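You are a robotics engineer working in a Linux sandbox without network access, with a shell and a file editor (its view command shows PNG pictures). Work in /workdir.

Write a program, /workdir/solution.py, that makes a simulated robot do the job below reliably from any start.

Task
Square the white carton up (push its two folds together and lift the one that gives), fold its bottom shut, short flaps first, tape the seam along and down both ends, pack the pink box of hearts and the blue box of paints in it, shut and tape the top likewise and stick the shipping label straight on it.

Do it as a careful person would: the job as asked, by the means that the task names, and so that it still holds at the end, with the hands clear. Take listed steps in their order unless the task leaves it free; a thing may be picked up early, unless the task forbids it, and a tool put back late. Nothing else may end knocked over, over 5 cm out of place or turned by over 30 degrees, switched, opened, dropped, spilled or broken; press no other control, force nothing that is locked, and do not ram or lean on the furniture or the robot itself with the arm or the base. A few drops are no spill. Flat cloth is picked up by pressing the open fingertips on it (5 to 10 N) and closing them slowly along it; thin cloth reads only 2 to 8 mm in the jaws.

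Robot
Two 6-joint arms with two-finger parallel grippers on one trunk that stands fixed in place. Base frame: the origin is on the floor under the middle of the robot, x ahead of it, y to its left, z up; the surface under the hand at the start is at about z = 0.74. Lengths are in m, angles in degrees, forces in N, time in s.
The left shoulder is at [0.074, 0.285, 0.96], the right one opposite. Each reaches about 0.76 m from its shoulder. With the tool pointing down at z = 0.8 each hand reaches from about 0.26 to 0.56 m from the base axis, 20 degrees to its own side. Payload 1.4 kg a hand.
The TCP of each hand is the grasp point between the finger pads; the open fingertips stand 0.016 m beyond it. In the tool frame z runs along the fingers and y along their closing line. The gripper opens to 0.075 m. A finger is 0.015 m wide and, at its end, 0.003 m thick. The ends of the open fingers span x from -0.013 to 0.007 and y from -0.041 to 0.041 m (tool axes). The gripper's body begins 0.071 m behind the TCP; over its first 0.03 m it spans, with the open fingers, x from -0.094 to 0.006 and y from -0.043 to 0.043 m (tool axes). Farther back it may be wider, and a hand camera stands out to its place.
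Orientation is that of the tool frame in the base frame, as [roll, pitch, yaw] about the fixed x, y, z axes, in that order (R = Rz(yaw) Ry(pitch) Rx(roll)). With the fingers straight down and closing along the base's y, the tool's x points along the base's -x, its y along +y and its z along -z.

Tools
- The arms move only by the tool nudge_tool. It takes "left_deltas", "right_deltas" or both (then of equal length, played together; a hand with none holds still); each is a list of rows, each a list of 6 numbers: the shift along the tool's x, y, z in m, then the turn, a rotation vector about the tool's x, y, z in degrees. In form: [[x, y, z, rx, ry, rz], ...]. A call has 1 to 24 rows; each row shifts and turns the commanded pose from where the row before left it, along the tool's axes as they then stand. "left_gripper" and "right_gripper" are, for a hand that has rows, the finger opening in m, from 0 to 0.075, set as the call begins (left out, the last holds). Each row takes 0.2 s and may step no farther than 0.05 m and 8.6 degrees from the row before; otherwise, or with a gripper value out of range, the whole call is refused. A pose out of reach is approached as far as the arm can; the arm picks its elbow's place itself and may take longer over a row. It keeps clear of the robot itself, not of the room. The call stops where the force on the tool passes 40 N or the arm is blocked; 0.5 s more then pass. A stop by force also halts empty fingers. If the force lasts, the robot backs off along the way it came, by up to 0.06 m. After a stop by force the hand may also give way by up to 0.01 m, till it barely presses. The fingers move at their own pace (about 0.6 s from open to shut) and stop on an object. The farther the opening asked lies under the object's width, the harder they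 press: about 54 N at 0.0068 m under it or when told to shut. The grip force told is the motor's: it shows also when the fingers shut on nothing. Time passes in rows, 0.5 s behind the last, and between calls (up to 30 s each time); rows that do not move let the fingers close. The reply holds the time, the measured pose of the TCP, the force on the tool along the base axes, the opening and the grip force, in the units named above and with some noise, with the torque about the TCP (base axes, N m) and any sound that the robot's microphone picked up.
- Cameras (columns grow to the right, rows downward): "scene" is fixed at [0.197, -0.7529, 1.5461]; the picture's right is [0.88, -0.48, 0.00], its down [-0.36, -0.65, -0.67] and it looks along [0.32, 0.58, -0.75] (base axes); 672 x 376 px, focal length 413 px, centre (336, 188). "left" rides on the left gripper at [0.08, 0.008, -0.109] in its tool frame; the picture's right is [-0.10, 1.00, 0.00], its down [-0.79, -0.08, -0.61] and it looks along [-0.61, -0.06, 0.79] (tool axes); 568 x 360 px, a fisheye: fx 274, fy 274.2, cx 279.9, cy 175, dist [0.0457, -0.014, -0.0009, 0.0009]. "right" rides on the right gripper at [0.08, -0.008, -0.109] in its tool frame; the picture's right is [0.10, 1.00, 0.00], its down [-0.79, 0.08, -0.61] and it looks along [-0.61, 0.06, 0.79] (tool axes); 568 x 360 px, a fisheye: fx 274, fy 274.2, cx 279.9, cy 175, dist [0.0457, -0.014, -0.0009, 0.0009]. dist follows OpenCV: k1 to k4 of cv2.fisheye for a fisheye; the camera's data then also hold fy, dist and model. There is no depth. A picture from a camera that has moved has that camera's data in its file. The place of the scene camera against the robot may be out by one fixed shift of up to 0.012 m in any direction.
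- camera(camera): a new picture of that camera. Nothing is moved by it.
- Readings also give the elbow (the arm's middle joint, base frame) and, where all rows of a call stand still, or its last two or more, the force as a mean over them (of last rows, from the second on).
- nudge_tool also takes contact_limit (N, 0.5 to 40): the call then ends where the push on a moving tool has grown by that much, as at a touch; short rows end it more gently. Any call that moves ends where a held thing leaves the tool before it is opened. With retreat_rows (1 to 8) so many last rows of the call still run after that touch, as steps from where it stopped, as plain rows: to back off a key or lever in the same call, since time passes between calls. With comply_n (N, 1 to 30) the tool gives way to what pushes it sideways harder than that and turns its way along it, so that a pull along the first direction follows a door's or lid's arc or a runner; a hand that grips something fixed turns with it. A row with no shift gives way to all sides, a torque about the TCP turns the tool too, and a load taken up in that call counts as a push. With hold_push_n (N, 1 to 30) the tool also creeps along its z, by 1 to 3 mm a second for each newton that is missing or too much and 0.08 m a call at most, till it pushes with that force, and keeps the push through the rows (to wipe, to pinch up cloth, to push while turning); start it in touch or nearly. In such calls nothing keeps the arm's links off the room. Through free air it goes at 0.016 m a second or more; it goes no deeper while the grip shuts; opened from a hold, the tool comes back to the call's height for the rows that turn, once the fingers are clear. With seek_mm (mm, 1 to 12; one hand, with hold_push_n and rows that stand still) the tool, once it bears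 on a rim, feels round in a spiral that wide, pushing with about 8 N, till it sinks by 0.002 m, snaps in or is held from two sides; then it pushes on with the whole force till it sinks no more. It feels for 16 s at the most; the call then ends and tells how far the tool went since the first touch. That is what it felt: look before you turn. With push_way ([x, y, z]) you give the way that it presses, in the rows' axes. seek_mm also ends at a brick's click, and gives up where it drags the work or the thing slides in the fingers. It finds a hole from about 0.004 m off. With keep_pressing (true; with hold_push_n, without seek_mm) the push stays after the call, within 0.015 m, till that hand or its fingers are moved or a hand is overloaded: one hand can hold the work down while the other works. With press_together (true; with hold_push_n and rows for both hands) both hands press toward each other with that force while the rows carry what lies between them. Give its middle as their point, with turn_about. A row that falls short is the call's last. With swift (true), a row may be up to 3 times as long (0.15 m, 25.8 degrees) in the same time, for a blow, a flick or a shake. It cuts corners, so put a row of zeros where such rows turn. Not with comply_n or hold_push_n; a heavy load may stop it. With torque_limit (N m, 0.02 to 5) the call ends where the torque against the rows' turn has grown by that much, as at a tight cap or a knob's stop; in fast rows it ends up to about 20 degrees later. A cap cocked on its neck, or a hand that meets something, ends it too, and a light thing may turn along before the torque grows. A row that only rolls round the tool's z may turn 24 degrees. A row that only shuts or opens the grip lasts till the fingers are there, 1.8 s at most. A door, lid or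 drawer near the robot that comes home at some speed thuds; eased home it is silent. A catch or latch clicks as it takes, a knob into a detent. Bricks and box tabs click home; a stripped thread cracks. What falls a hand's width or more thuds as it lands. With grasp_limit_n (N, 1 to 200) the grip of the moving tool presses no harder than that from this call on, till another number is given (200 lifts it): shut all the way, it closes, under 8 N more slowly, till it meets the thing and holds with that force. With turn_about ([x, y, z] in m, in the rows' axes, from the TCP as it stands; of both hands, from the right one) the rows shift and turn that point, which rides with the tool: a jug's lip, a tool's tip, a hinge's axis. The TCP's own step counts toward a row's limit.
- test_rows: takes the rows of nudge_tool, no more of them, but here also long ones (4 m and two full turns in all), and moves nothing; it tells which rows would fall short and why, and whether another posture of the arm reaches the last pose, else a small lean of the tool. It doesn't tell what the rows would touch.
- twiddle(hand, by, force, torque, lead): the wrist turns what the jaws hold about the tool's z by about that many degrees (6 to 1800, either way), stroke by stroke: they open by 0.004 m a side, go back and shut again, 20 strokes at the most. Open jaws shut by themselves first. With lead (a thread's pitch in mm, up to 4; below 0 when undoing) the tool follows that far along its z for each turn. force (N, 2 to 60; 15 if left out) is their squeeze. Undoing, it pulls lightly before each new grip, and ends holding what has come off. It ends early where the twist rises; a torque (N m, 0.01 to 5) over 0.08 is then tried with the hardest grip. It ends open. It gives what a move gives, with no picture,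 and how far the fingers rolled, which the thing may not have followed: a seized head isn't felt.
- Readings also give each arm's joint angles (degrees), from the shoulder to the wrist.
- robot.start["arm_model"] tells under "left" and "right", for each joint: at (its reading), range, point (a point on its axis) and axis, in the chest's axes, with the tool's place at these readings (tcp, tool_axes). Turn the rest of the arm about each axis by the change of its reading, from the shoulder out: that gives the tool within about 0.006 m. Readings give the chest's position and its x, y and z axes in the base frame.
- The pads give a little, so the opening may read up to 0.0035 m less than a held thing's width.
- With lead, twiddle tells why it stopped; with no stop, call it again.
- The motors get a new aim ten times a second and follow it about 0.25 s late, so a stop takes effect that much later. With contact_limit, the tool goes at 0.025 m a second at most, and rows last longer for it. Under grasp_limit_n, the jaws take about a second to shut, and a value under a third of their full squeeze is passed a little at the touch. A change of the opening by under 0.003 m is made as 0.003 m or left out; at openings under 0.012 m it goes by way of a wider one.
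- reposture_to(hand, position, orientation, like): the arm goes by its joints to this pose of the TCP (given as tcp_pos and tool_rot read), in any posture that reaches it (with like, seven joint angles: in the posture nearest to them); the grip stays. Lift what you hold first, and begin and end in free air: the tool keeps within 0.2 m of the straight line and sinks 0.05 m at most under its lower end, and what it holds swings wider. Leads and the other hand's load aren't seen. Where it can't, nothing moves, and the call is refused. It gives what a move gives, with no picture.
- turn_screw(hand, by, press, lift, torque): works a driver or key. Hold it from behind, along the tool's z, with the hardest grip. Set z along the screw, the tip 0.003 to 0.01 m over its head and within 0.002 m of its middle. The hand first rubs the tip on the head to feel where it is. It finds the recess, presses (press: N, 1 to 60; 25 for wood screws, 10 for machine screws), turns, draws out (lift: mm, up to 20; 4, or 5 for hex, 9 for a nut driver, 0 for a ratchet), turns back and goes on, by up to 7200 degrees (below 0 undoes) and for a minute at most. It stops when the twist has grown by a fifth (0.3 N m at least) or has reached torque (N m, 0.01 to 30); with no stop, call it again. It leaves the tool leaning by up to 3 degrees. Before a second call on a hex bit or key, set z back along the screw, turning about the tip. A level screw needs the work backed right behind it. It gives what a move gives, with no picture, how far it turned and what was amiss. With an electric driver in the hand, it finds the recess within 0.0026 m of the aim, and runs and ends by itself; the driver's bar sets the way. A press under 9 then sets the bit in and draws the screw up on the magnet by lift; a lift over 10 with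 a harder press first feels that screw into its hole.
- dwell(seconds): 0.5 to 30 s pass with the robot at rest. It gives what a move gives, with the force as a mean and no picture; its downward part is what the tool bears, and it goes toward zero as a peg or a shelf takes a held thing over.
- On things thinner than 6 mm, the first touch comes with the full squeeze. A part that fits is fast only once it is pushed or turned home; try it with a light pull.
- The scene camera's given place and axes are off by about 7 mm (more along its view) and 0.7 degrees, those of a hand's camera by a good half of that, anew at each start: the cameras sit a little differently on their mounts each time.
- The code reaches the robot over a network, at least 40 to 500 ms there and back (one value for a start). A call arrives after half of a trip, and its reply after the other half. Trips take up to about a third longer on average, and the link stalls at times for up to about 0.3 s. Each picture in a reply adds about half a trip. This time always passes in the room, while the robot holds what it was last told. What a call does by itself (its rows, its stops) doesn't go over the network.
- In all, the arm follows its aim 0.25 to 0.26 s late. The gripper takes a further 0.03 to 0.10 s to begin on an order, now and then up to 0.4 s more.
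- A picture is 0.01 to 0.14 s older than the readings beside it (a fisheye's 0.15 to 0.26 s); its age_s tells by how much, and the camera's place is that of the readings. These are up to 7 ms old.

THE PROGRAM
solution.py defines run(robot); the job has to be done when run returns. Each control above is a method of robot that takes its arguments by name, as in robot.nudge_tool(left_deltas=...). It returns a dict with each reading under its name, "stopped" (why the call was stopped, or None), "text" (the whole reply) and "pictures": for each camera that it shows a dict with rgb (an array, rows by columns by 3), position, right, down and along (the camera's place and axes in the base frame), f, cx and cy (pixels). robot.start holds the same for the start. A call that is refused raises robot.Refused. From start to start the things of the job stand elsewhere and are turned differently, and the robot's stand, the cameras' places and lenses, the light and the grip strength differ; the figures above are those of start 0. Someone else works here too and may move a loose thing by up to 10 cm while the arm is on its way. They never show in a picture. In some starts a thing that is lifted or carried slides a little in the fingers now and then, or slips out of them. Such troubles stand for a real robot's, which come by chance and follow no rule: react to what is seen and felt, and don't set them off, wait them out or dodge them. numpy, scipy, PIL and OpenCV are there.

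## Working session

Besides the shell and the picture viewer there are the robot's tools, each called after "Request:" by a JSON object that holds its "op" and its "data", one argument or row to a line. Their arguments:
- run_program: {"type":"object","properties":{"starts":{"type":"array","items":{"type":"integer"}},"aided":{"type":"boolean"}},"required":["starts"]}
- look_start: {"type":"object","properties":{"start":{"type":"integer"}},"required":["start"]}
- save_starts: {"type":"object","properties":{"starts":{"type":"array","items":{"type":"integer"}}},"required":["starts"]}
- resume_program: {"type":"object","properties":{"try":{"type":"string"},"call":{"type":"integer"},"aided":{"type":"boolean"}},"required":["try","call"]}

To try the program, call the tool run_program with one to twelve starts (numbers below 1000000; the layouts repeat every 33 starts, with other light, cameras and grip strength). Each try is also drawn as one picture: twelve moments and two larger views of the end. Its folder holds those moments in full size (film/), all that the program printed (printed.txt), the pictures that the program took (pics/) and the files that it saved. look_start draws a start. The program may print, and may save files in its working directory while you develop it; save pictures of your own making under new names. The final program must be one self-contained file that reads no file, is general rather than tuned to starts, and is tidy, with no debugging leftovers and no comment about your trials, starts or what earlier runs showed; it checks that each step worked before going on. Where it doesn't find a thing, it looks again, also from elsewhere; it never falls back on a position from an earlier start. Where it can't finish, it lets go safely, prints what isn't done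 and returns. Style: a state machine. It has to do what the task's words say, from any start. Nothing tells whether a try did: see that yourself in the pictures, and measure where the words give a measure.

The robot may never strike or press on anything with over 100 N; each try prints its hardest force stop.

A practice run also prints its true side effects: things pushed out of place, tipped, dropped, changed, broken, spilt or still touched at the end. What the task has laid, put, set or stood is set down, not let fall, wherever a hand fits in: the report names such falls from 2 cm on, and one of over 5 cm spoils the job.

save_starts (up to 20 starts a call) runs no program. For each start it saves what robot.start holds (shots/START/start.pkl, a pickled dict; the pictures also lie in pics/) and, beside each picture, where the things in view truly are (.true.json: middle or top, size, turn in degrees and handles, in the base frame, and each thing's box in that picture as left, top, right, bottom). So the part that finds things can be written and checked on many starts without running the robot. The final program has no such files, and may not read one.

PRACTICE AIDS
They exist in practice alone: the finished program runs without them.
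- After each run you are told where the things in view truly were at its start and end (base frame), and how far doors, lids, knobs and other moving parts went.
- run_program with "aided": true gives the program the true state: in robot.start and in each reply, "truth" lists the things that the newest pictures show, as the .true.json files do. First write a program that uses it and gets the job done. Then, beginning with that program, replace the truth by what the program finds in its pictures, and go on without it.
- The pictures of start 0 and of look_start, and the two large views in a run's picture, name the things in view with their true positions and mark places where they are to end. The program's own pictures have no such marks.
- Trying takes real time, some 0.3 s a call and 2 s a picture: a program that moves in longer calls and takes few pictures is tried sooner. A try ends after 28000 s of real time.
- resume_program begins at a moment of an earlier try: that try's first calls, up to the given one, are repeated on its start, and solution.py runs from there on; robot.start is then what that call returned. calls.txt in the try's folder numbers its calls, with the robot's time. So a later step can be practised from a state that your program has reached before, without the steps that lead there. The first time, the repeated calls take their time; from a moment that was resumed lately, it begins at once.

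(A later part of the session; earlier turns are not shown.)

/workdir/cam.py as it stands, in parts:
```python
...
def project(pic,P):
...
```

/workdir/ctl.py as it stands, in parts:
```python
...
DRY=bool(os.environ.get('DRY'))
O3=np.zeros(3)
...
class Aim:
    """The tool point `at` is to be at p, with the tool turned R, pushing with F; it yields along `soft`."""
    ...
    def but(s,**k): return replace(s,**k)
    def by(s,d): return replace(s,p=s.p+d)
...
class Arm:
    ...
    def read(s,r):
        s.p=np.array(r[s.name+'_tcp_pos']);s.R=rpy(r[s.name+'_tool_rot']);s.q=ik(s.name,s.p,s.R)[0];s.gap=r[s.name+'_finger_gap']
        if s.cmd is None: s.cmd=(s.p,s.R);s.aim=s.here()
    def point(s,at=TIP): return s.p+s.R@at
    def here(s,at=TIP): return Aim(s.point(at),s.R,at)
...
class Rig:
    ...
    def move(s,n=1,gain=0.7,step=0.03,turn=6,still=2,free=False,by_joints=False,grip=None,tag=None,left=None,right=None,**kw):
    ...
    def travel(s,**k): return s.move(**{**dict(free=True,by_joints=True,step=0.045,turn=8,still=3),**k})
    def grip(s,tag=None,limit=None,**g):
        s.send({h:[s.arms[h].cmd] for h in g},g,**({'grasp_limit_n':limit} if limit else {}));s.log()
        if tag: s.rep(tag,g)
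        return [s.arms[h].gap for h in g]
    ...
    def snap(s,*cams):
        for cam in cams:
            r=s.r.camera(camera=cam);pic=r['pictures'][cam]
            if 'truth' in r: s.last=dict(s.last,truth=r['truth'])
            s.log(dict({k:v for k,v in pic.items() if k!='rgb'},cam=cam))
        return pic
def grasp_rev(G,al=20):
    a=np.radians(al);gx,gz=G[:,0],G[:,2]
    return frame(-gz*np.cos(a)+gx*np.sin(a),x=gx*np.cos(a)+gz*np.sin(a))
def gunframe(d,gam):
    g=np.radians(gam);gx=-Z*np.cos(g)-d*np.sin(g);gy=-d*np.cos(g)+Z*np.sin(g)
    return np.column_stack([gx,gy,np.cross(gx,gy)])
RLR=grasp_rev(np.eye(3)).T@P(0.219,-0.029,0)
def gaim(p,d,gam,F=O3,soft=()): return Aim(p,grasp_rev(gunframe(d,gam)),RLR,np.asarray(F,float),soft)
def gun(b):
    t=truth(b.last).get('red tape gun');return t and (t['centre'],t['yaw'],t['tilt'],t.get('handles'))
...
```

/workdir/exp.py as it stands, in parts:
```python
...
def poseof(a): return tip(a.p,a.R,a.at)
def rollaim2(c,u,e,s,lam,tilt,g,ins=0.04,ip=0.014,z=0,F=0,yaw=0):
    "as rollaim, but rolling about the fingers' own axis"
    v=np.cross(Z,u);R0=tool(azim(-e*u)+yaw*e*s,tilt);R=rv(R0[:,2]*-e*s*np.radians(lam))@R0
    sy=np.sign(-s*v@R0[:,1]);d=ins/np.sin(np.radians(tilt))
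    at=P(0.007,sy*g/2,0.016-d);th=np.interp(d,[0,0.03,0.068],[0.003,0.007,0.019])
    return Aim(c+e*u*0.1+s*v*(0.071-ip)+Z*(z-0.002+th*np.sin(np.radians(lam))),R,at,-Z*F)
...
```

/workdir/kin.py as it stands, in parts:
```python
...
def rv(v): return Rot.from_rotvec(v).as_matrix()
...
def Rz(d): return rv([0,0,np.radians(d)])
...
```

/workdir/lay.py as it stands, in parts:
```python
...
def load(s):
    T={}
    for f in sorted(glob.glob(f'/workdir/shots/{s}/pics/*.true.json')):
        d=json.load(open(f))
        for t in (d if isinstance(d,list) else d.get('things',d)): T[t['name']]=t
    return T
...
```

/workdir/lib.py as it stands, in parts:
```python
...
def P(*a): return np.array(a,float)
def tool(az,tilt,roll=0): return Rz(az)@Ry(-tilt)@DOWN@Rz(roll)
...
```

```bash
cd /workdir && cat > t1.py <<'E'
from reach import *
for (x,y,phi) in ((0.397,-0.053,-90),(0.40,-0.1,-90),(0.40,-0.07,-82)):
  for z0 in (0.914,0.844):
    c=P(x,y,z0);u=Rz(phi)[:,0];print(c,phi)
    for h,e,s in (('left',-1,1),('right',1,-1)):
        print('  ',h,*[(lambda a:f'{a[0].round().astype(int)}{a[1]:.0f}')(ik(h,*poseof(rollaim2(c,u,e,s,l,68,0.022,ins=i,z=z,yaw=-l*0.15*(h=='left'))))) for l,i,z in ((0,-0.03,0.07),(0,0.035,0),(82,0.035,0),(82,-0.02,0.02))])
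    for al in (0,10):
        at=grasp_rev(np.eye(3),al).T@P(0.19,-0.029,0)
        G=lambda p,g:(lambda R:(p-R@at,R))(grasp_rev(gunframe(-u,g),al))
        print('   gun',al,*[(lambda a:f'{a[0].round().astype(int)}{a[1]:.0f}')(ik('right',*G(c+u*a+Z*z,g))) for a,z,g in ((0.125,-0.055,-15),(0,0.015,0),(-0.125,0.015,60),(-0.125,-0.06,60))])
E
python3 t1.py | sed 's/  */ /g'
```

```text
[ 0.397 -0.053 0.914] -90
 left [ 10 25 84 47 24 -64]22 [ 19 31 100 11 29 -48]27 [ 24 19 129 -23 41 -109]9 [ 16 8 131 -8 35 -117]1
 right [ -7 5 108 83 23 -108]5 [ 7 4 133 27 23 -72]21 [ 3 20 118 33 22 1]20 [ -6 22 106 67 23 -24]21
 gun 0 [ 11 -35 162 -37 101 15]13 [ 52 -14 130 -26 142 0]36 [ 73 65 39 -14 163 -60]6 [ 73 69 48 -27 163 -60]12
 gun 10 [ 8 -36 153 -17 96 16]22 [ 50 -13 118 0 139 12]39 [ 73 73 14 34 170 -30]-18 [ 73 81 14 26 170 -30]-10
[ 0.397 -0.053 0.844] -90
 left [ 10 28 95 33 24 -64]22 [ 19 40 104 -2 29 -48]27 [ 24 32 131 -39 41 -109]9 [ 16 20 137 -26 35 -117]1
 right [ -7 10 120 67 23 -108]10 [ 7 16 139 8 23 -72]21 [ 3 31 123 18 22 1]20 [ -6 30 112 52 23 -24]21
 gun 0 [ 11 -13 173 -70 101 15]2 [ 52 -7 142 -44 142 0]33 [ 73 68 48 -27 163 -60]11 [ 73 77 48 -35 163 -60]12
 gun 10 [ 8 -25 166 -41 96 16]9 [ 50 -10 132 -17 139 12]39 [ 73 80 14 27 170 -30]-10 [ 73 88 14 19 170 -30]-6
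[ 0.4 -0.1 0.914] -90
 left [ 16 25 85 35 27 -52]25 [ 24 34 96 4 32 -40]30 [ 30 23 124 -26 47 -104]14 [ 23 12 128 -15 41 -110]8
 right [ -16 13 102 100 27 -128]-12 [ -3 10 125 52 22 -98]20 [ -5 26 110 56 22 -20]20 [-14 29 98 84 26 -41]4
 gun 0 [ -4 -35 162 -37 86 15]13 [ 45 -22 135 -23 135 0]40 [ 71 50 67 -27 161 -60]17 [ 71 57 73 -39 161 -60]17
 gun 10 [ -6 -36 152 -17 81 14]23 [ 43 -21 124 0 132 9]46 [ 71 61 36 19 169 -35]5 [ 71 62 51 3 169 -35]9
[ 0.4 -0.1 0.844] -90
 left [ 16 29 96 20 27 -52]25 [ 24 43 100 -8 32 -40]30 [ 30 36 126 -41 47 -104]14 [ 23 23 133 -32 41 -110]8
 right [ -16 18 112 85 27 -128]-10 [ -3 21 131 35 22 -98]20 [ -5 35 114 42 22 -20]20 [-14 37 104 70 26 -41]18
 gun 0 [ -4 -13 173 -70 86 15]2 [ 45 -16 148 -42 135 0]27 [ 71 56 73 -39 161 -60]17 [ 71 65 73 -48 161 -60]17
 gun 10 [ -6 -24 165 -41 81 14]10 [ 43 -18 139 -17 132 9]36 [ 71 62 51 4 169 -35]9 [ 71 68 56 -8 169 -35]9
[ 0.4 -0.07 0.914] -82
 left [ 13 14 102 23 30 -45]28 [ 21 26 110 -7 36 -34]34 [ 29 17 134 -33 53 -100]18 [ 22 3 139 -21 46 -105]13
 right [ -10 21 92 105 28 -131]-17 [ 1 19 115 62 23 -107]11 [ 1 33 99 66 23 -27]21 [ -8 37 86 91 27 -45]-3
 gun 0 [ -1 -24 157 -43 81 15]18 [ 45 -20 134 -24 127 0]41 [ 76 48 71 -29 158 -60]20 [ 76 55 76 -41 158 -60]20
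 gun 10 [ -3 -26 148 -22 77 13]27 [ 43 -18 123 -2 125 7]52 [ 76 56 47 7 166 -41]11 [ 76 59 59 -7 166 -41]12
[ 0.4 -0.07 0.844] -82
 left [ 13 19 112 8 30 -45]28 [ 21 36 114 -21 36 -34]34 [ 29 32 136 -50 53 -100]18 [ 22 18 145 -41 46 -105]13
 right [ -10 25 103 90 28 -131]-13 [ 1 28 121 47 23 -107]11 [ 1 42 103 53 23 -27]21 [ -8 43 92 79 27 -45]9
 gun 0 [ -1 -4 167 -73 81 15]8 [ 45 -13 147 -43 127 0]28 [ 76 54 76 -40 158 -60]20 [ 76 64 77 -50 158 -60]20
 gun 10 [ -3 -14 160 -46 77 13]15 [ 43 -16 137 -19 125 7]38 [ 76 58 58 -7 166 -41]12 [ 76 66 62 -18 166 -41]12
```

```bash
cd /workdir && cat lay.py | head -20; ls shots/3 shots/3/pics; cat shots/3/pics/000_left.true.json | head -c 2500; echo; cat shots/3/pics/000_left.json; python3 - <<'E'
import pickle
f=open('runs/045_start18/log.pkl','rb')
es=[]
try:
    while 1: es.append(pickle.load(f))
except EOFError: pass
e=[e for e in es if e['pic']][1]
print(e['pic']); print(e['last']['truth'][:3])
E
ls runs/045_start18 runs/045_start18/pics | head -40
```

```text
import json,glob,numpy as np
def load(s):
    T={}
    for f in sorted(glob.glob(f'/workdir/shots/{s}/pics/*.true.json')):
        d=json.load(open(f))
        for t in (d if isinstance(d,list) else d.get('things',d)): T[t['name']]=t
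    return T
if __name__=='__main__':
  for s in range(33):
    T=load(s);o=f'{s:2d}'
    for n in ('white carton','pink box of hearts','blue box of paints','shipping label','red tape gun','carton leaflet'):
        t=T.get(n);o+=f" {n.split()[0][0]}({t['centre'][0]:.2f},{t['centre'][1]:5.2f},{t.get('yaw',0):4.0f})" if t else ' '*19
    print(o)
shots/3:
pics
start.pkl

shots/3/pics:
000_left.json
000_left.png
000_left.true.json
000_right.json
000_right.png
000_right.true.json
000_scene.json
000_scene.png
000_scene.true.json
{"time_s": 0.0, "things": [{"name": "white carton", "centre": [0.429, -0.07, 0.742], "size": [0.2, 0.101, 0.004], "yaw": -90.0, "tilt": 0, "foot_top_z": [0.74, 0.743], "box": [16, 162, 79, 201]}, {"name": "pink box of hearts", "centre": [0.467, 0.134, 0.76], "size": [0.055, 0.115, 0.04], "yaw": 26.0, "tilt": 0, "foot_top_z": [0.74, 0.78], "box": [80, 173, 138, 228]}, {"name": "white carton inside", "top": [0.384, -0.07, 0.813], "size": [0.188, 0.128], "yaw": -90.0}, {"name": "blue box of paints", "centre": [0.413, 0.307, 0.757], "size": [0.048, 0.12, 0.035], "yaw": 157.0, "tilt": 0, "foot_top_z": [0.74, 0.775], "box": [140, 143, 216, 190]}, {"name": "shipping label", "centre": [0.587, 0.17, 0.815], "size": [0.06, 0.1, 0.0], "yaw": -90.0, "tilt": 0, "foot_top_z": [0.814, 0.816]}, {"name": "white carton left bottom flap", "centre": [0.347, -0.04, 0.748], "handles": [[0.319, -0.062, 0.749]], "moves": "turns", "axis": [0.0, -1.0, 0.03], "pivot": [0.382, -0.04, 0.748], "now": 0.0, "shut_open": [90.0, 0.0], "box": [2, 134, 56, 174]}, {"name": "white carton front bottom flap", "centre": [0.343, -0.07, 0.742], "handles": [[0.315, -0.038, 0.742]], "moves": "turns", "axis": [0.0, 1.0, 0.0], "pivot": [0.378, -0.07, 0.742], "now": 0.0, "shut_open": [90.0, 0.0],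 "box": [-9, 131, 56, 171]}, {"name": "white carton back bottom flap", "centre": [0.343, -0.21, 0.751], "handles": [[0.315, -0.242, 0.751]], "moves": "turns", "axis": [0.0, -1.0, 0.0], "pivot": [0.378, -0.21, 0.751], "now": 0.0, "shut_open": [90.0, 0.0], "box": [-33, 144, 16, 179]}, {"name": "white carton left wall", "centre": [0.429, -0.04, 0.748], "moves": "turns", "axis": [-1.0, 0.0, 0.0], "pivot": [0.429, -0.11, 0.749], "now": 2.0, "shut_open": [90.0, 0.0], "box": [18, 166, 78, 207]}, {"name": "white carton back wall", "centre": [0.429, -0.21, 0.751], "moves": "turns", "axis": [-1.0, 0.0, 0.0], "pivot": [0.429, -0.31, 0.749], "now": 178.0, "shut_open": [90.0, 0.0], "box": [-20, 171, 40, 212]}, {"name": "white carton left top flap", "centre": [0.511, -0.04, 0.748], "handles": [[0.539, -0.04, 0.748]], "moves": "turns", "axis": [0.0, 1.0, -0.03], "pivot": [0.476, -0.04, 0.748], "now": 0.0, "shut_open": [90.0, 0.0], "box": [39, 199, 92, 229]}, {"name": "white carton front top flap", "centre": [0.515, -0.07, 0.742], "handles": [[0.543, -0.07, 0.742]], "moves": "turns", "axis": [0.0, -1.0, 0.0], "pivot": [0.48, -0.07, 0.742], "now": 0.0, "shut_open": [90.0, 0.0], "box": [39, 199, 93, 224]}, {"name": "white carton 
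{"position": [0.1656, 0.4894, 1.1091], "right": [0.0914, 0.9958, 0.0022], "down": [0.7906, -0.0739, 0.6078], "along": [0.6054, -0.0538, -0.7941], "f": 274.0, "cx": 279.9, "cy": 175.0, "fy": 274.2, "dist": [0.0457, -0.014, -0.0009, 0.0009], "model": "fisheye", "age_s": 0.191}{'position': array([0.3401, 0.3662, 0.8898]), 'right': array([0.9918, 0.1076, 0.0683]), 'down': array([-0.052 , -0.1485,  0.9876]), 'along': array([ 0.1163, -0.9831, -0.1417]), 'f': 274.0, 'cx': 279.9, 'cy': 175.0, 'fy': 274.2, 'dist': array([ 0.0457, -0.014 , -0.0009,  0.0009]), 'model': 'fisheye', 'age_s': 0.187, 'cam': 'left'}
[{'name': 'white carton', 'centre': [0.322, -0.06, 0.861], 'size': [0.2, 0.101, 0.004], 'yaw': -86.0, 'tilt': 90, 'foot_top_z': [0.811, 0.912]}, {'name': 'pink box of hearts', 'centre': [0.339, 0.122, 0.76], 'size': [0.055, 0.115, 0.04], 'yaw': 117.0, 'tilt': 0, 'foot_top_z': [0.74, 0.78]}, {'name': 'white carton inside', 'top': [0.393, -0.056, 0.906], 'size': [0.188, 0.128], 'yaw': -86.0}]
runs/045_start18:
calls.txt
film
film.png
log.pkl
pics
printed.txt
solution.py

runs/045_start18/pics:
206_scene.json
206_scene.png
213_scene.json
213_scene.png
214_left.json
214_left.png
218_scene.json
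218_scene.png
219_left.json
219_left.png
```

```bash
cd /workdir && cat > t1.py <<'E'
import json,pickle,numpy as np
from cam import *
from kin import *
from scipy.optimize import least_squares
np.set_printoptions(precision=1,suppress=True,linewidth=200)
S=np.array([[a,b,c] for a in(-.5,.5) for b in(-.5,.5) for c in(-.5,.5)])
def corners(t,yaw):
    n=t['name']
    if n.startswith('white carton ') and 'moves' in t:
        w=n.split();L=0.2 if w[2] in('front','back') else 0.14
        sz=[L,0.1,0.0035] if w[3]=='wall' else [L-0.002,0.07,0.0035] if L==0.2 else [0.134,0.064,0.0035]
        return (S*sz)@Rz(yaw).T+t['centre']
    if 'size' in t and len(t['size'])==3 and 'leaf' not in n and 'gun' not in n and 'label'!=n[-5:]: return (S*t['size'])@Rz(t['yaw']).T+t['centre']
from lay import load
for cam in ('scene','left','right'):
  print(cam);A=[]
  for s in range(33):
    st=pickle.load(open(f'shots/{s}/start.pkl','rb'));pic=st['pictures'][cam];yaw=load(s)['white carton']['yaw']
    th=[(c,t['box']) for t in json.load(open(f'shots/{s}/pics/000_{cam}.true.json'))['things'] if 'box' in t and (c:=corners(t,yaw)) is not None]
    if len(th)<3: continue
    def res(x):
        R=rv(np.radians(x[:3]));p=dict(pic,position=pic['position']+x[3:]/1000,**{k:R@pic[k] for k in('right','down','along')});o=[]
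        for c,b in th:
            uv=project(p,c);o+=list(np.r_[uv.min(0),uv.max(0)]-b)
        return np.r_[o,x[3:]/30]
    r=least_squares(res,np.zeros(6),loss='soft_l1');A.append(r.x)
    if s<12: print(s,len(th),r.x,'rms %.1f -> %.1f'%(res(np.zeros(6)).std(),r.fun.std()))
  print('mean',np.mean(A,0),'sd',np.std(A,0))
E
python3 t1.py
```

```text
scene
0 11 [  0.3  -1.4   0.1 -16.3  -4.1  -6.8] rms 10.5 -> 10.3Traceback (most recent call last):
  File "/workdir/t1.py", line 18, in <module>
    st=pickle.load(open(f'shots/{s}/start.pkl','rb'));pic=st['pictures'][cam];yaw=load(s)['white carton']['yaw']
                                                                                  ~~~~~~~^^^^^^^^^^^^^^^^
KeyError: 'white carton'
```

```bash
cd /workdir && cat > t2.py <<'E'
exec(open('t1.py').read().split("for cam in")[0])
for s,cam in ((0,'scene'),(3,'left'),(3,'scene')):
    st=pickle.load(open(f'shots/{s}/start.pkl','rb'));pic=st['pictures'][cam];yaw=load(s)['white carton']['yaw']
    for t in json.load(open(f'shots/{s}/pics/000_{cam}.true.json'))['things']:
        if 'box' in t and (c:=corners(t,yaw)) is not None:
            uv=project(pic,c);print(cam,t['name'],t['box'],np.r_[uv.min(0),uv.max(0)]-t['box'])
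E
python3 t2.py
```

```text
scene pink box of hearts [220, 157, 264, 203] [1.2 0.4 0.6 0.9]
scene blue box of paints [196, 130, 244, 157] [ 0.3 -7.1  0.7  1.2]
scene white carton front bottom flap [216, 279, 291, 325] [  1.3 -23.3  20.6  -0.4]
scene white carton left bottom flap [217, 254, 287, 307] [ 2.1  0.4  0.  -0.9]
scene white carton left wall [237, 224, 311, 280] [ 0.1 -1.2  2.2  2.2]
scene white carton back bottom flap [268, 283, 369, 359] [ 0.7 -1.7  1.7 -0.8]
scene white carton back wall [287, 247, 393, 329] [ 1.3 -0.1  0.  -2. ]
scene white carton left top flap [264, 212, 327, 248] [ 1.1 -6.5 -0.2 -0.2]
scene white carton front top flap [311, 227, 329, 248] [-45.9 -22.1  22.   12.7]
scene white carton back top flap [314, 226, 405, 287] [-0.2 -0.9  1.1 -0.3]
scene label feeder [311, 145, 350, 166] [ -9.7 -29.3  -0.1   2.7]
left white carton [16, 162, 79, 201] [-4.7  2.1  5.3  3.6]
left pink box of hearts [80, 173, 138, 228] [ 6.2  0.8  5.6 -1.6]
left blue box of paints [140, 143, 216, 190] [6.4 3.1 6.6 7.9]
left white carton left bottom flap [2, 134, 56, 174] [ 7.9  5.3  4.  -1.5]
left white carton front bottom flap [-9, 131, 56, 171] [6.4 3.4 6.  1.7]
left white carton back bottom flap [-33, 144, 16, 179] [ 5.3  2.3  6.4 -0.1]
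left white carton left wall [18, 166, 78, 207] [ 4.7  0.1  4.9 -1.4]
left white carton back wall [-20, 171, 40, 212] [ 5.2  1.5  4.  -4.6]
left white carton left top flap [39, 199, 92, 229] [ 5.7  4.1  3.4 -4.4]
left white carton front top flap [39, 199, 93, 224] [-6.8  2.6  5.5  0.8]
left white carton back top flap [0, 202, 53, 231] [ 4.5  3.7  5.5 -4.1]
scene pink box of hearts [269, 154, 314, 193] [-0.4 -3.   0.  -2.3]
scene blue box of paints [239, 121, 254, 128] [-0.8 -3.3  3.9 30.3]
scene white carton left bottom flap [262, 218, 306, 268] [-1.6 -3.6 -0.2 -2.7]
scene white carton front bottom flap [261, 235, 305, 288] [ -3.  -19.9  12.4  -0.8]
scene white carton back bottom flap [282, 257, 344, 335] [-0.1 -3.1  2.2 -1.2]
scene white carton left wall [284, 201, 338, 255] [-2.8 -3.5  1.5 -0.5]
scene white carton back wall [305, 238, 381, 322] [ 1.2 -2.3  0.7 -2.9]
scene white carton left top flap [313, 191, 360, 238] [ 0.9 -2.7 -0.5 -2. ]
scene white carton front top flap [335, 191, 361, 239] [-21.   -3.1  13.3  16.2]
scene white carton back top flap [340, 227, 403, 300] [ 0.1 -3.1  2.3 -1.8]
```

```bash
cd /workdir && sed -i "s/yaw=load(s)\['white carton'\]\['yaw'\]/yaw=load(s).get('white carton inside',{'yaw':0})['yaw']/; s/if 'box' in t and (c/if 'box' in t and 'front' not in t['name'] and 'right' not in t['name'] and t['name']!='white carton' and (c/; s/loss='soft_l1'/loss='cauchy',f_scale=2/; s/x\[3:\]\/30/x[3:]\/8/; s/r.fun.std()/np.median(abs(r.fun))/; s/res(np.zeros(6)).std()/np.median(abs(res(np.zeros(6))))/" t1.py && python3 t1.py
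```

```text
scene
0 9 [-0.2 -0.3  0.2  0.2  3.8 -0.5] rms 0.9 -> 0.5
1 9 [ -0.1   0.1  -0.6   1.7 -10.5  -0.8] rms 5.1 -> 0.6
2 9 [-0.1  0.1  0.4  1.6 -1.5 -1.2] rms 1.7 -> 0.9
3 8 [ 0.2 -0.2  0.2 -0.6 -5.1  9.2] rms 1.8 -> 0.6
4 7 [  0.1  -0.6   0.2  -1.4 -14.7   3.9] rms 2.0 -> 0.8
5 9 [ 0.7  0.9 -0.1 -4.  -1.3 -0.4] rms 6.3 -> 0.7
6 8 [-0.5 -0.1 -0.1  0.9  1.2 -2.7] rms 3.6 -> 0.5
7 8 [ 0.   0.  -0.5 -1.8 -3.9  4. ] rms 1.8 -> 0.5
8 9 [ 0.6 -0.5  0.3 -3.3 -6.3  0.7] rms 2.2 -> 0.6
9 9 [-0.   0.2  0.6 -0.5 -1.4 -3.3] rms 3.3 -> 0.7
10 7 [ -0.3  -0.4  -0.1  -3.8 -10.7   6. ] rms 3.0 -> 0.6
11 9 [ 0.6 -0.  -0.3  8.8  5.7  5.2] rms 5.1 -> 0.7
mean [ 0.1  0.   0.1 -1.1 -3.5  0.8] sd [0.4 0.4 0.4 4.4 6.7 4.3]
left
0 9 [ 0.3  1.4  1.8 16.  -7.5  6.6] rms 5.8 -> 2.0
1 9 [ -1.6  -5.1  -0.3 -17.    3.4 -21.5] rms 5.5 -> 1.4
2 9 [-0.1  0.2  1.5  8.6 -1.4  6.6] rms 7.1 -> 0.9
3 8 [ 1.   1.4 -0.5 21.2  1.5  4.7] rms 4.1 -> 0.9
4 8 [ 1.4  5.8 -0.4 38.6 -8.2  9.1] rms 6.2 -> 1.2
5 9 [ 2.2  2.  -2.7  8.7 -1.5 -2. ] rms 4.3 -> 1.8
6 8 [ 1.1 -0.1 -1.9 -0.5 -6.1  6.2] rms 3.5 -> 0.8
7 8 [-1.9  3.   2.7 24.1 -4.   6.6] rms 4.5 -> 0.9
8 9 [ -2.7  -1.9   5.5   0.3 -11.3   0.6] rms 6.3 -> 0.9
9 9 [ -3.   -5.8  -0.2  -7.    3.6 -15.3] rms 12.5 -> 1.4
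10 8 [ 1.9  1.4 -0.2 -0.1  5.6 -1.7] rms 8.9 -> 0.9
11 9 [ -0.1  -3.8   2.6  -8.4  -7.6 -13.4] rms 7.9 -> 2.3
mean [ 0.3  0.3  0.   8.4 -3.4 -2. ] sd [ 2.1  3.3  2.  17.1  5.6 11.2]
right
0 9 [ 3.6 -1.7  2.5 -8.4 -5.  -9.1] rms 5.9 -> 1.3
1 9 [-0.6  1.5  1.5  1.2 -6.6 -4.5] rms 6.1 -> 1.1
2 8 [-4.1  3.   1.6  5.8 -1.7  8.1] rms 11.4 -> 0.8
3 8 [ -1.2  -2.7   3.4  -2.5  -2.7 -15.2] rms 3.7 -> 0.8
4 8 [ 0.2  3.6  0.1 19.8 -3.8 -4.2] rms 4.8 -> 0.8
5 9 [ -3.4   0.6   1.5   3.6  -3.4 -12. ] rms 13.2 -> 1.3
6 8 [  1.4  -8.6   1.5 -26.2  -8.1 -27.1] rms 6.3 -> 1.6
7 8 [ 0.7 -0.4 -0.3  5.9  4.8 -5.8] rms 3.7 -> 0.7
8 9 [ 1.1 -0.1  0.1  1.9 -1.2 -8.8] rms 2.7 -> 1.1
9 9 [-2.8  0.9  0.  -2.  -0.7  2.1] rms 8.1 -> 1.0
10 8 [ 0.  -0.5  2.   1.3 -1.7 -4.4] rms 3.7 -> 0.9
11 9 [  1.   -4.    0.9  -5.4   1.6 -16.8] rms 7.4 -> 1.5
mean [-0.1 -1.4  0.9 -4.3 -2.6 -8.6] sd [1.9 2.8 1.7 9.  5.3 9.4]
```

```bash
cd /workdir
python3 - <<'E'
s=open('ctl.py').read()
s=s.replace("def grasp_rev(G,al=20):","def grasp_rev(G,al=3):").replace("P(0.219,-0.029,0)","P(0.192,-0.029,0)")
open('ctl.py','w').write(s)
E
cat > solution.py <<'E'
import sys; sys.path.insert(0,'/workdir')
from ctl import *
def run(robot):
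    b=Rig(robot,('040_start18',110));r=b.right;l=b.left
    c=P(0.394,-0.058,0.914);u=Rz(-87)[:,0];v=np.cross(Z,u);d=-u
    A=lambda a,z,g,F=O3,soft=(): gaim(c+u*a+Z*z,d,g,F,soft)
    H=Aim(c-u*0.03,tool(-87,55),F=-Z*15,soft=[Z]);l.aim=H;l.bias[:]=0
    b.move(left=H.but(F=-Z*6),grip={'left':0.075},gain=0.3)
    b.move(2,left=H.but(F=-Z*10).by(-u*0.035),gain=0.5,tag='slide')
    b.move(left=H.by(-u*0.035),gain=0.5,tag='hold')
    G=Rz(21);p=P(0.373,-0.513,0.769)+0.037*G[:,0]
    g=Aim(p,grasp_rev(np.eye(3))*1,O3).but(R=grasp_rev(G,3))
    nat=Aim(p,tool(21,10),O3)
    b.travel(right=nat.by(Z*0.08),grip={'right':0.06});b.move(2,right=nat.by(Z*0.03));b.move(2,right=nat,tag='nat')
    b.grip(right=0.0,limit=200);r.weight=4.5;r.cg=nat.R.T@G@P(0.075,0.02,0);print(gun(b))
    G2=Rz(65);p2=P(0.36,-0.53,0.769);nat2=Aim(p2,tool(65,10),O3)
    b.move(right=[nat.by(Z*0.03),nat2.by(Z*0.03)],free=True);b.move(2,right=nat2.by(Z*0.012),tag='turned');r.weight=1;b.move(right=nat2,gain=0);r.weight=0
    b.grip(right=0.06);b.move(right=nat2.by(Z*0.08),free=True);b.snap('scene');print(gun(b))
    if not DRY: G2=Rz(gun(b)[1]);p2=P(*gun(b)[3][0])+0.037*G2[:,0]
    g=Aim(p2,grasp_rev(G2),O3)
    b.travel(right=g.by(Z*0.08));b.move(2,right=g.by(Z*0.035));b.move(2,right=g,tag='rev')
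    b.grip(right=0.0);r.weight=4.5;r.cg=g.R.T@G2@P(0.075,0.02,0);print(gun(b))
    b.move(right=g.by(Z*0.12),free=True)
    b.travel(right=A(0.2,0.03,-15));b.move(2,right=A(0.14,-0.05,-15),tag='pre');print(gun(b))
    b.move(right=A(0.122,-0.05,-15))
    b.move(right=A(0.115,-0.05,-15,d*4),gain=0.3,tag='touch')
    for z in (-0.03,-0.012): b.move(right=A(0.115,z,-15,d*4,[u]),gain=0.5,tag=z)
    for a,z,F in ((0.115,0.002,2.5),(0.11,0.012,1.5),(0.1,0.016,1.5)): b.move(right=A(a,z,-15,d*F),gain=0.5,tag=(a,z))
    b.move(right=A(0.085,0.015,-12,d*1.5-Z*5),gain=0.5,tag='on')
    for a in (0.055,0.025): b.move(right=A(a,0.015,-10,d*1.5-Z*7,[Z]),gain=0.5,tag=a)
    h=l.here();l.aim=h
    b.move(left=[h.by(Z*0.02),h.by(Z*0.03-u*0.14)],free=True)
    b.travel(left=Aim(P(0.40,0.42,0.84),tool(-60,45)),tag='away')
    for a,g in ((-0.005,5),(-0.035,20),(-0.06,35),(-0.08,48)): b.move(right=A(a,0.015,g,d*1.5-Z*7,[Z]),gain=0.5,tag=a)
    b.snap('scene')
    z0=r.point(RLR)[2]-c[2]
    for a in np.arange(-0.095,-0.132,-0.008):
        b.move(right=A(a,z0,55,d*1.5-Z*4),gain=0,tag=round(a,3))
        if r.point(RLR)[2]-c[2]<z0-0.01: break
    b.snap('scene','left')
    a=(r.point(RLR)-c)@u+0.002
    for z in (-0.03,-0.045,-0.06): b.move(right=A(a,z,58,-Z*1.5),gain=0.4,tag=z)
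    b.snap('scene','left')
    for g in (50,42,34,26):
        b.move(right=A(a-0.003,-0.06,g,-Z*1.5),gain=0.3,tag=g)
        if 'snap' in ''.join(b.heard): break
    b.move(right=A(a-0.015,-0.05,g),tag='off');b.move(right=A(a-0.015,0.06,g),tag='off')
    b.snap('scene','left')
E
python3 dry.py
```

```text
dry ok
```

Request:
{"op": "resume_program", "data": {
  "try": "040_start18",
  "call": 110,
  "aided": true
}}

```text
start 18: the program ran to its end; ended at 312 s after 64 calls; force stops 0; side effects: ro gun is still touched; picture: runs/046_start18/film.png
truly, at the start (base frame, m): white carton middle [0.378, -0.111, 0.742], turned -94.0 degrees; pink box of hearts middle [0.339, 0.121, 0.76], turned 117.0 degrees; white carton inside top [0.334, -0.108, 0.813], turned -94.0 degrees; blue box of paints middle [0.488, 0.243, 0.757], turned -82.0 degrees; shipping label middle [0.629, 0.124, 0.815], turned -79.0 degrees; white carton front bottom flap middle [0.292, -0.105, 0.742], turned to 0.0 degrees (shut 90.0, open 0.0); white carton left bottom flap middle [0.298, -0.076, 0.748], turned to 0.0 degrees (shut 90.0, open 0.0); white carton back bottom flap middle [0.283, -0.245, 0.751], turned to 0.0 degrees (shut 90.0, open 0.0); white carton left wall middle [0.38, -0.081, 0.748], turned to 2.0 degrees (shut 90.0, open 0.0); white carton back wall middle [0.37, -0.25, 0.751], turned to 178.0 degrees (shut 90.0, open 0.0); white carton right bottom flap middle [0.285, -0.275, 0.744], turned to -0.0 degrees (shut 90.0, open 0.0); white carton right wall middle [0.368, -0.281, 0.744], turned to 2.0 degrees (shut 90.0, open 0.0); white carton left top flap middle [0.463, -0.086, 0.748], turned to 0.0 degrees (shut 90.0, open 0.0); white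 carton front top flap middle [0.465, -0.116, 0.742], turned to 0.0 degrees (shut 90.0, open 0.0); white carton back top flap middle [0.456, -0.256, 0.751], turned to 0.0 degrees (shut 90.0, open 0.0); red tape gun middle [0.455, -0.464, 0.769], turned 21.0 degrees
truly, at the end (base frame, m): white carton middle [0.323, -0.065, 0.861], turned -86.0 degrees; pink box of hearts middle [0.339, 0.122, 0.76], turned 117.0 degrees; white carton inside top [0.394, -0.06, 0.906], turned -86.0 degrees; blue box of paints middle [0.488, 0.243, 0.757], turned -82.0 degrees; shipping label middle [0.63, 0.124, 0.815], turned -79.0 degrees; red tape gun middle [0.39, 0.142, 1.101], turned -86.0 degrees; white carton left wall middle [0.387, 0.04, 0.861], turned to 88.4 degrees (shut 90.0, open 0.0); white carton front bottom flap middle [0.358, -0.062, 0.912], turned to 90.3 degrees (shut 90.0, open 0.0); white carton back bottom flap middle [0.431, -0.061, 0.912], turned to 90.2 degrees (shut 90.0, open 0.0); white carton left top flap middle [0.387, 0.039, 0.779], turned to 1.0 degrees (shut 90.0, open 0.0); white carton right bottom flap middle [0.4, -0.127, 0.908], turned to 90.0 degrees (shut 90.0, open 0.0); label feeder middle [0.662, 0.13, 0.777], turned -79.0 degrees; white carton front top flap middle [0.323, -0.065, 0.775], turned to 0.9 degrees (shut 90.0, open 0.0); white carton right wall middle [0.402, -0.163, 0.861], turned to 88.4 degrees (shut 90.0, open 0.0)
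truly, parts that move: white carton front bottom flap turns from 90 (shut) to 0 (open) degrees: 0 at the start, 0 to 90.3 on the way, 90.3 at the end; white carton left bottom flap turns from 90 (shut) to 0 (open) degrees: 0 at the start, 0 to 90 on the way, 90 at the end; white carton back bottom flap turns from 90 (shut) to 0 (open) degrees: 0 at the start, 0 to 90.3 on the way, 90.2 at the end; white carton left wall turns from 90 (shut) to 0 (open) degrees: 2 at the start, 2 to 88.4 on the way, 88.4 at the end; white carton back wall turns from 90 (shut) to 0 (open) degrees: 178 at the start, 91.6 to 178 on the way, 91.6 at the end; white carton right bottom flap turns from 90 (shut) to 0 (open) degrees: -0 at the start, -0 to 90 on the way, 90 at the end; white carton right wall turns from 90 (shut) to 0 (open) degrees: 2 at the start, 2 to 88.4 on the way, 88.4 at the end; white carton left top flap turns from 90 (shut) to 0 (open) degrees: 0 at the start, 0 to 1.1 on the way, 1 at the end
23, -0.059, 0.862] y-87 t90
#143 -0.012 r e[4 0 -1] 1d F[-2 4 0] BW=92 Bb=90 Fb=90 Lb=90 Rb=90 |[0.323, -0.058, 0.863] y-87 t90
#144 (0.115, 0.002) r e[2 -2 -1] 1d F[-4 2 3] BW=92 Bb=90 Fb=90 Lb=90 Rb=90 |[0.323, -0.06, 0.861] y-87 t90
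#145 (0.11, 0.012) r e[-2 14 8] 3d F[-1 0 0] BW=92 Bb=90 Fb=90 Lb=90 Rb=90 |[0.323, -0.06, 0.861] y-87 t90
#146 (0.1, 0.016) r e[-1 10 4] 2d F[0 0 -1] BW=92 Bb=90 Fb=90 Lb=90 Rb=90 |[0.323, -0.06, 0.861] y-87 t90
   >> ['heard: rip']
#147 on r e[-2 9 3] 2d F[0 0 -5] BW=92 Bb=90 Fb=90 Lb=90 Rb=90 |[0.323, -0.06, 0.861] y-87 t90
   >> ['heard: rip']
#148 0.055 r e[1 -1 2] 0d F[0 0 -7] BW=92 Bb=90 Fb=90 Lb=90 Rb=90 |[0.323, -0.06, 0.861] y-87 t90
   >> ['heard: rip']
#149 0.025 r e[3 -2 2] 1d F[-1 0 -7] BW=92 Bb=90 Fb=90 Lb=90 Rb=90 |[0.323, -0.06, 0.861] y-87 t90
#151 away l e[-2 1 6] 0d F[1 -1 -3] BW=92 Bb=90 Fb=90 Lb=90 Rb=90 |[0.323, -0.06, 0.861] y-87 t90
   >> ['heard: rip']
#152 -0.005 r e[0 13 4] 2d F[0 0 -7] BW=92 Bb=90 Fb=90 Lb=90 Rb=90 |[0.323, -0.06, 0.861] y-87 t90
#153 -0.035 r e[2 -1 5] 0d F[-1 0 -6] BW=92 Bb=90 Fb=90 Lb=90 Rb=90 |[0.323, -0.06, 0.861] y-87 t90
   >> ['heard: rip']
#154 -0.06 r e[0 2 6] 1d F[-1 0 -5] BW=92 Bb=90 Fb=90 Lb=90 Rb=90 |[0.323, -0.06, 0.861] y-87 t90
   >> ['heard: rip']
#155 -0.08 r e[-1 -3 5] 1d F[0 1 -5] BW=92 Bb=90 Fb=90 Lb=90 Rb=90 |[0.323, -0.06, 0.861] y-87 t90
#157 -0.095 r e[0 3 1] 1d F[0 0 -2] BW=92 Bb=90 Fb=90 Lb=90 Rb=90 |[0.323, -0.06, 0.861] y-87 t90
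#158 -0.103 r e[1 0 1] 1d F[-1 0 -2] BW=92 Bb=90 Fb=90 Lb=90 Rb=90 |[0.323, -0.06, 0.861] y-87 t90
#159 -0.111 r e[0 6 -6] 2d F[0 0 -1] BW=92 Bb=90 Fb=90 Lb=90 Rb=90 |[0.323, -0.06, 0.861] y-87 t90
#160 -0.119 r e[1 5 -7] 2d F[0 0 -1] BW=92 Bb=90 Fb=90 Lb=90 Rb=90 |[0.323, -0.06, 0.861] y-87 t90
#161 -0.127 r e[0 6 -6] 2d F[0 0 -1] BW=92 Bb=90 Fb=90 Lb=90 Rb=90 |[0.323, -0.06, 0.861] y-87 t90
#164 -0.03 r e[-3 -12 5] 3d F[0 0 -1] BW=92 Bb=90 Fb=90 Rb=90 |[0.323, -0.064, 0.861] y-86 t90
#165 -0.045 r e[-2 -7 6] 2d F[0 0 -1] BW=92 Bb=90 Fb=90 Rb=90 |[0.323, -0.064, 0.861] y-86 t90
#166 -0.06 r e[-2 -5 6] 1d F[0 0 1] BW=92 Bb=90 Fb=90 Rb=90 |[0.323, -0.064, 0.861] y-86 t90
#169 50 r e[-1 -4 -7] 2d F[0 0 -1] Bb=90 Fb=90 Rb=90 |[0.323, -0.065, 0.861] y-86 t90
   >> ['heard: snap']
#170 42 r e[-1 -5 -7] 2d F[0 0 0] Bb=90 Fb=90 Rb=90 |[0.323, -0.065, 0.861] y-86 t90
#171 off r e[0 0 13] 1d F[0 0 1] Bb=90 Fb=90 Rb=90 |[0.323, -0.065, 0.861] y-86 t90
#172 off r e[2 -1 0] 0d F[-1 0 0] Bb=90 Fb=90 Rb=90 |[0.323, -0.065, 0.861] y-86 t90
```

```bash
cd /workdir && ./lp 6 -c 2 -s 1.1
```

```text
(no output)
```

View /workdir/v/m.png

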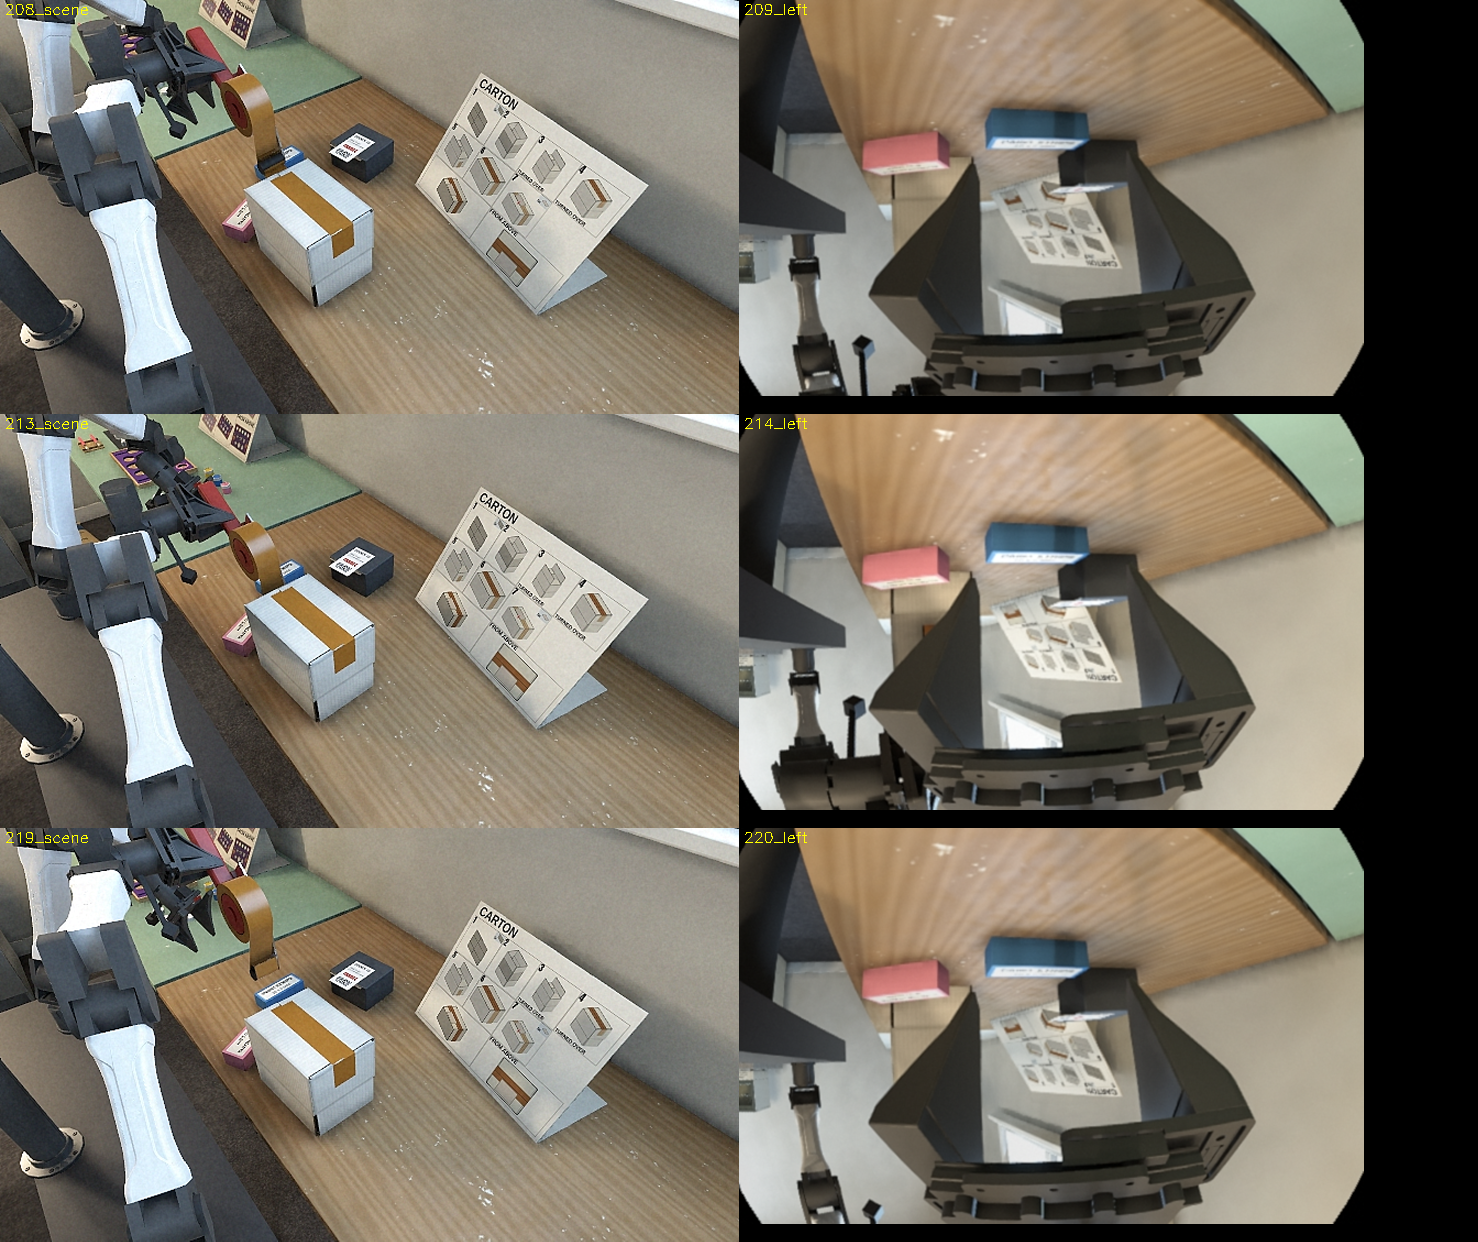

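```bash
cd /workdir && ./pr 1 16 && cat > solution.py <<'E'
import sys; sys.path.insert(0,'/workdir')
from ctl import *
def run(robot):
    b=Rig(robot,('046_start18',174));r=b.right;l=b.left
    c=P(0.394,-0.061,0.914);u=Rz(-86)[:,0];v=np.cross(Z,u);d=-u
    A=lambda a,z,g,F=O3,soft=(): gaim(c+u*a+Z*z,d,g,F,soft)
    b.travel(right=[A(0,0.07,10),A(0.2,0.05,-10)])
    b.snap('scene')
    G2=Rz(65);p2=P(0.36,-0.53,0.769);g=Aim(p2,grasp_rev(G2),O3)
    b.travel(right=g.by(Z*0.12));b.move(2,right=g.by(Z*0.012));r.weight=1;b.move(right=g,gain=0);r.weight=0
    b.grip(right=0.06);b.move(right=g.by(Z*0.1),free=True);print(gun(b))
    b.travel(left=Aim(P(0.40,0.10,0.94),tool(-85,55)));b.snap('left')
    b.travel(left=Aim(P(0.40,0.10,0.90),tool(-110,60)));b.snap('left','scene')
E
python3 dry.py
```

```text
#113 slide l e[-3 -1 2] 1d F[1 0 -11] BW=92 Bb=90 Fb=85 Lb=90 Rb=90 |[0.323, -0.06, 0.861] y-87 t90
#114 hold l e[-2 0 -1] 0d F[0 0 -15] BW=92 Bb=90 Fb=89 Lb=90 Rb=90 |[0.323, -0.06, 0.861] y-87 t90
#119 nat r e[4 -2 4] 1d F[0 0 -2] BW=92 Bb=90 Fb=90 Lb=90 Rb=90 |[0.323, -0.06, 0.861] y-87 t90
([0.455, -0.465, 0.769], 21.0, 0, [[0.374, -0.515, 0.769]])
#123 turned r e[1 -1 2] 0d F[0 0 -2] BW=92 Bb=90 Fb=90 Lb=90 Rb=90 |[0.323, -0.06, 0.861] y-87 t90
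([0.368, -0.473, 0.769], 65.0, 0, [[0.345, -0.565, 0.769]])
#133 rev r e[4 -5 4] 1d F[0 0 -2] BW=92 Bb=90 Fb=90 Lb=90 Rb=90 |[0.323, -0.06, 0.861] y-87 t90
([0.373, -0.474, 0.769], 64.0, 1, [[0.348, -0.566, 0.769]])
#139 pre r e[1 1 1] 0d F[0 0 0] BW=92 Bb=90 Fb=90 Lb=90 Rb=90 |[0.323, -0.06, 0.861] y-87 t90
([0.407, -0.277, 0.981], 92.0, 90, [[0.407, -0.285, 1.076]])
#141 touch r e[1 -1 0] 1d F[-1 4 1] BW=92 Bb=90 Fb=90 Lb=90 Rb=90 |[0.323, -0.06, 0.861] y-87 t90
 >> ['heard: rip']
#142 -0.03 r e[4 0 5] 2d F[1 5 -1] BW=92 Bb=90 Fb=90 Lb=90 Rb=90 |[0.323, -0.059, 0.862] y-87 t90
#143 -0.012 r e[4 0 -1] 1d F[-2 4 0] BW=92 Bb=90 Fb=90 Lb=90 Rb=90 |[0.323, -0.058, 0.863] y-87 t90
#144 (0.115, 0.002) r e[2 -2 -1] 1d F[-4 2 3] BW=92 Bb=90 Fb=90 Lb=90 Rb=90 |[0.323, -0.06, 0.861] y-87 t90
#145 (0.11, 0.012) r e[-2 14 8] 3d F[-1 0 0] BW=92 Bb=90 Fb=90 Lb=90 Rb=90 |[0.323, -0.06, 0.861] y-87 t90
dry ok
```

Request:
{"op": "resume_program", "data": {
  "try": "046_start18",
  "call": 174,
  "aided": true
}}

```text
start 18: the program ran to its end; ended at 340 s after 14 calls; force stops 0; side effects: ro carton back bottom is still touched; picture: runs/047_start18/film.png
truly, at the start (base frame, m): white carton middle [0.378, -0.111, 0.742], turned -94.0 degrees; pink box of hearts middle [0.339, 0.121, 0.76], turned 117.0 degrees; white carton inside top [0.334, -0.108, 0.813], turned -94.0 degrees; blue box of paints middle [0.488, 0.243, 0.757], turned -82.0 degrees; shipping label middle [0.629, 0.124, 0.815], turned -79.0 degrees; white carton front bottom flap middle [0.292, -0.105, 0.742], turned to 0.0 degrees (shut 90.0, open 0.0); white carton left bottom flap middle [0.298, -0.076, 0.748], turned to 0.0 degrees (shut 90.0, open 0.0); white carton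 back bottom flap middle [0.283, -0.245, 0.751], turned to 0.0 degrees (shut 90.0, open 0.0); white carton left wall middle [0.38, -0.081, 0.748], turned to 2.0 degrees (shut 90.0, open 0.0); white carton back wall middle [0.37, -0.25, 0.751], turned to 178.0 degrees (shut 90.0, open 0.0); white carton right bottom flap middle [0.285, -0.275, 0.744], turned to -0.0 degrees (shut 90.0, open 0.0); white carton right wall middle [0.368, -0.281, 0.744], turned to 2.0 degrees (shut 90.0, open 0.0); white carton left top flap middle [0.463, -0.086, 0.748], turned to 0.0 degrees (shut 90.0, open 0.0); white carton front top flap middle [0.465, -0.116, 0.742], turned to 0.0 degrees (shut 90.0, open 0.0); white carton back top flap middle [0.456, -0.256, 0.751], turned to 0.0 degrees (shut 90.0, open 0.0); red tape gun middle [0.455, -0.464, 0.769], turned 21.0 degrees
truly, at the end (base frame, m): white carton middle [0.364, -0.009, 0.861], turned -55.0 degrees; pink box of hearts middle [0.28, 0.297, 0.76], turned 128.0 degrees; shipping label middle [0.63, 0.124, 0.815], turned -79.0 degrees; white carton left bottom flap middle [0.386, 0.083, 0.909], turned to 88.6 degrees (shut 90.0, open 0.0); white carton back bottom flap middle [0.458, 0.049, 0.925], turned to 68.4 degrees (shut 90.0, open 0.0); white carton left wall middle [0.367, 0.113, 0.861], turned to 87.2 degrees (shut 90.0, open 0.0); white carton front bottom flap middle [0.386, 0.007, 0.935], turned to 50.1 degrees (shut 90.0, open 0.0); white carton back wall middle [0.486, 0.068, 0.861], turned to 92.8 degrees (shut 90.0, open 0.0); red tape gun middle [0.377, -0.46, 0.769], turned 64.0 degrees; white carton right bottom flap middle [0.464, -0.024, 0.909], turned to 89.1 degrees (shut 90.0, open 0.0); white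 carton left top flap middle [0.367, 0.113, 0.779], turned to 1.3 degrees (shut 90.0, open 0.0); white carton back top flap middle [0.486, 0.068, 0.775], turned to -1.0 degrees (shut 90.0, open 0.0); white carton right wall middle [0.483, -0.054, 0.861], turned to 87.2 degrees (shut 90.0, open 0.0); white carton front top flap middle [0.364, -0.008, 0.775], turned to 0.9 degrees (shut 90.0, open 0.0); white carton right top flap middle [0.483, -0.054, 0.779], turned to -0.0 degrees (shut 90.0, open 0.0); label feeder middle [0.662, 0.13, 0.777], turned -79.0 degrees
truly, parts that move: white carton front bottom flap turns from 90 (shut) to 0 (open) degrees: 0 at the start, 0 to 90.3 on the way, 50.1 at the end; white carton left bottom flap turns from 90 (shut) to 0 (open) degrees: 0 at the start, 0 to 90 on the way, 88.6 at the end; white carton back bottom flap turns from 90 (shut) to 0 (open) degrees: 0 at the start, 0 to 90.3 on the way, 68.4 at the end; white carton left wall turns from 90 (shut) to 0 (open) degrees: 2 at the start, 2 to 88.2 on the way, 87.2 at the end; white carton back wall turns from 90 (shut) to 0 (open) degrees: 178 at the start, 91.8 to 178 on the way, 92.8 at the end; white carton right bottom flap turns from 90 (shut) to 0 (open) degrees: -0 at the start, -0 to 90 on the way, 89.1 at the end; white carton right wall turns from 90 (shut) to 0 (open) degrees: 2 at the start, 2 to 88.2 on the way, 87.2 at the end; white carton left top flap turns from 90 (shut) to 0 (open) degrees: 0 at the start, 0 to 2.3 on the way, 1.3 at the end
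([0.377, -0.46, 0.769], 64.0, 0, [[0.352, -0.552, 0.769]])
```

```bash
cd /workdir && ./lp 4 -c 2 -s 1.3
```

```text
(no output)
```

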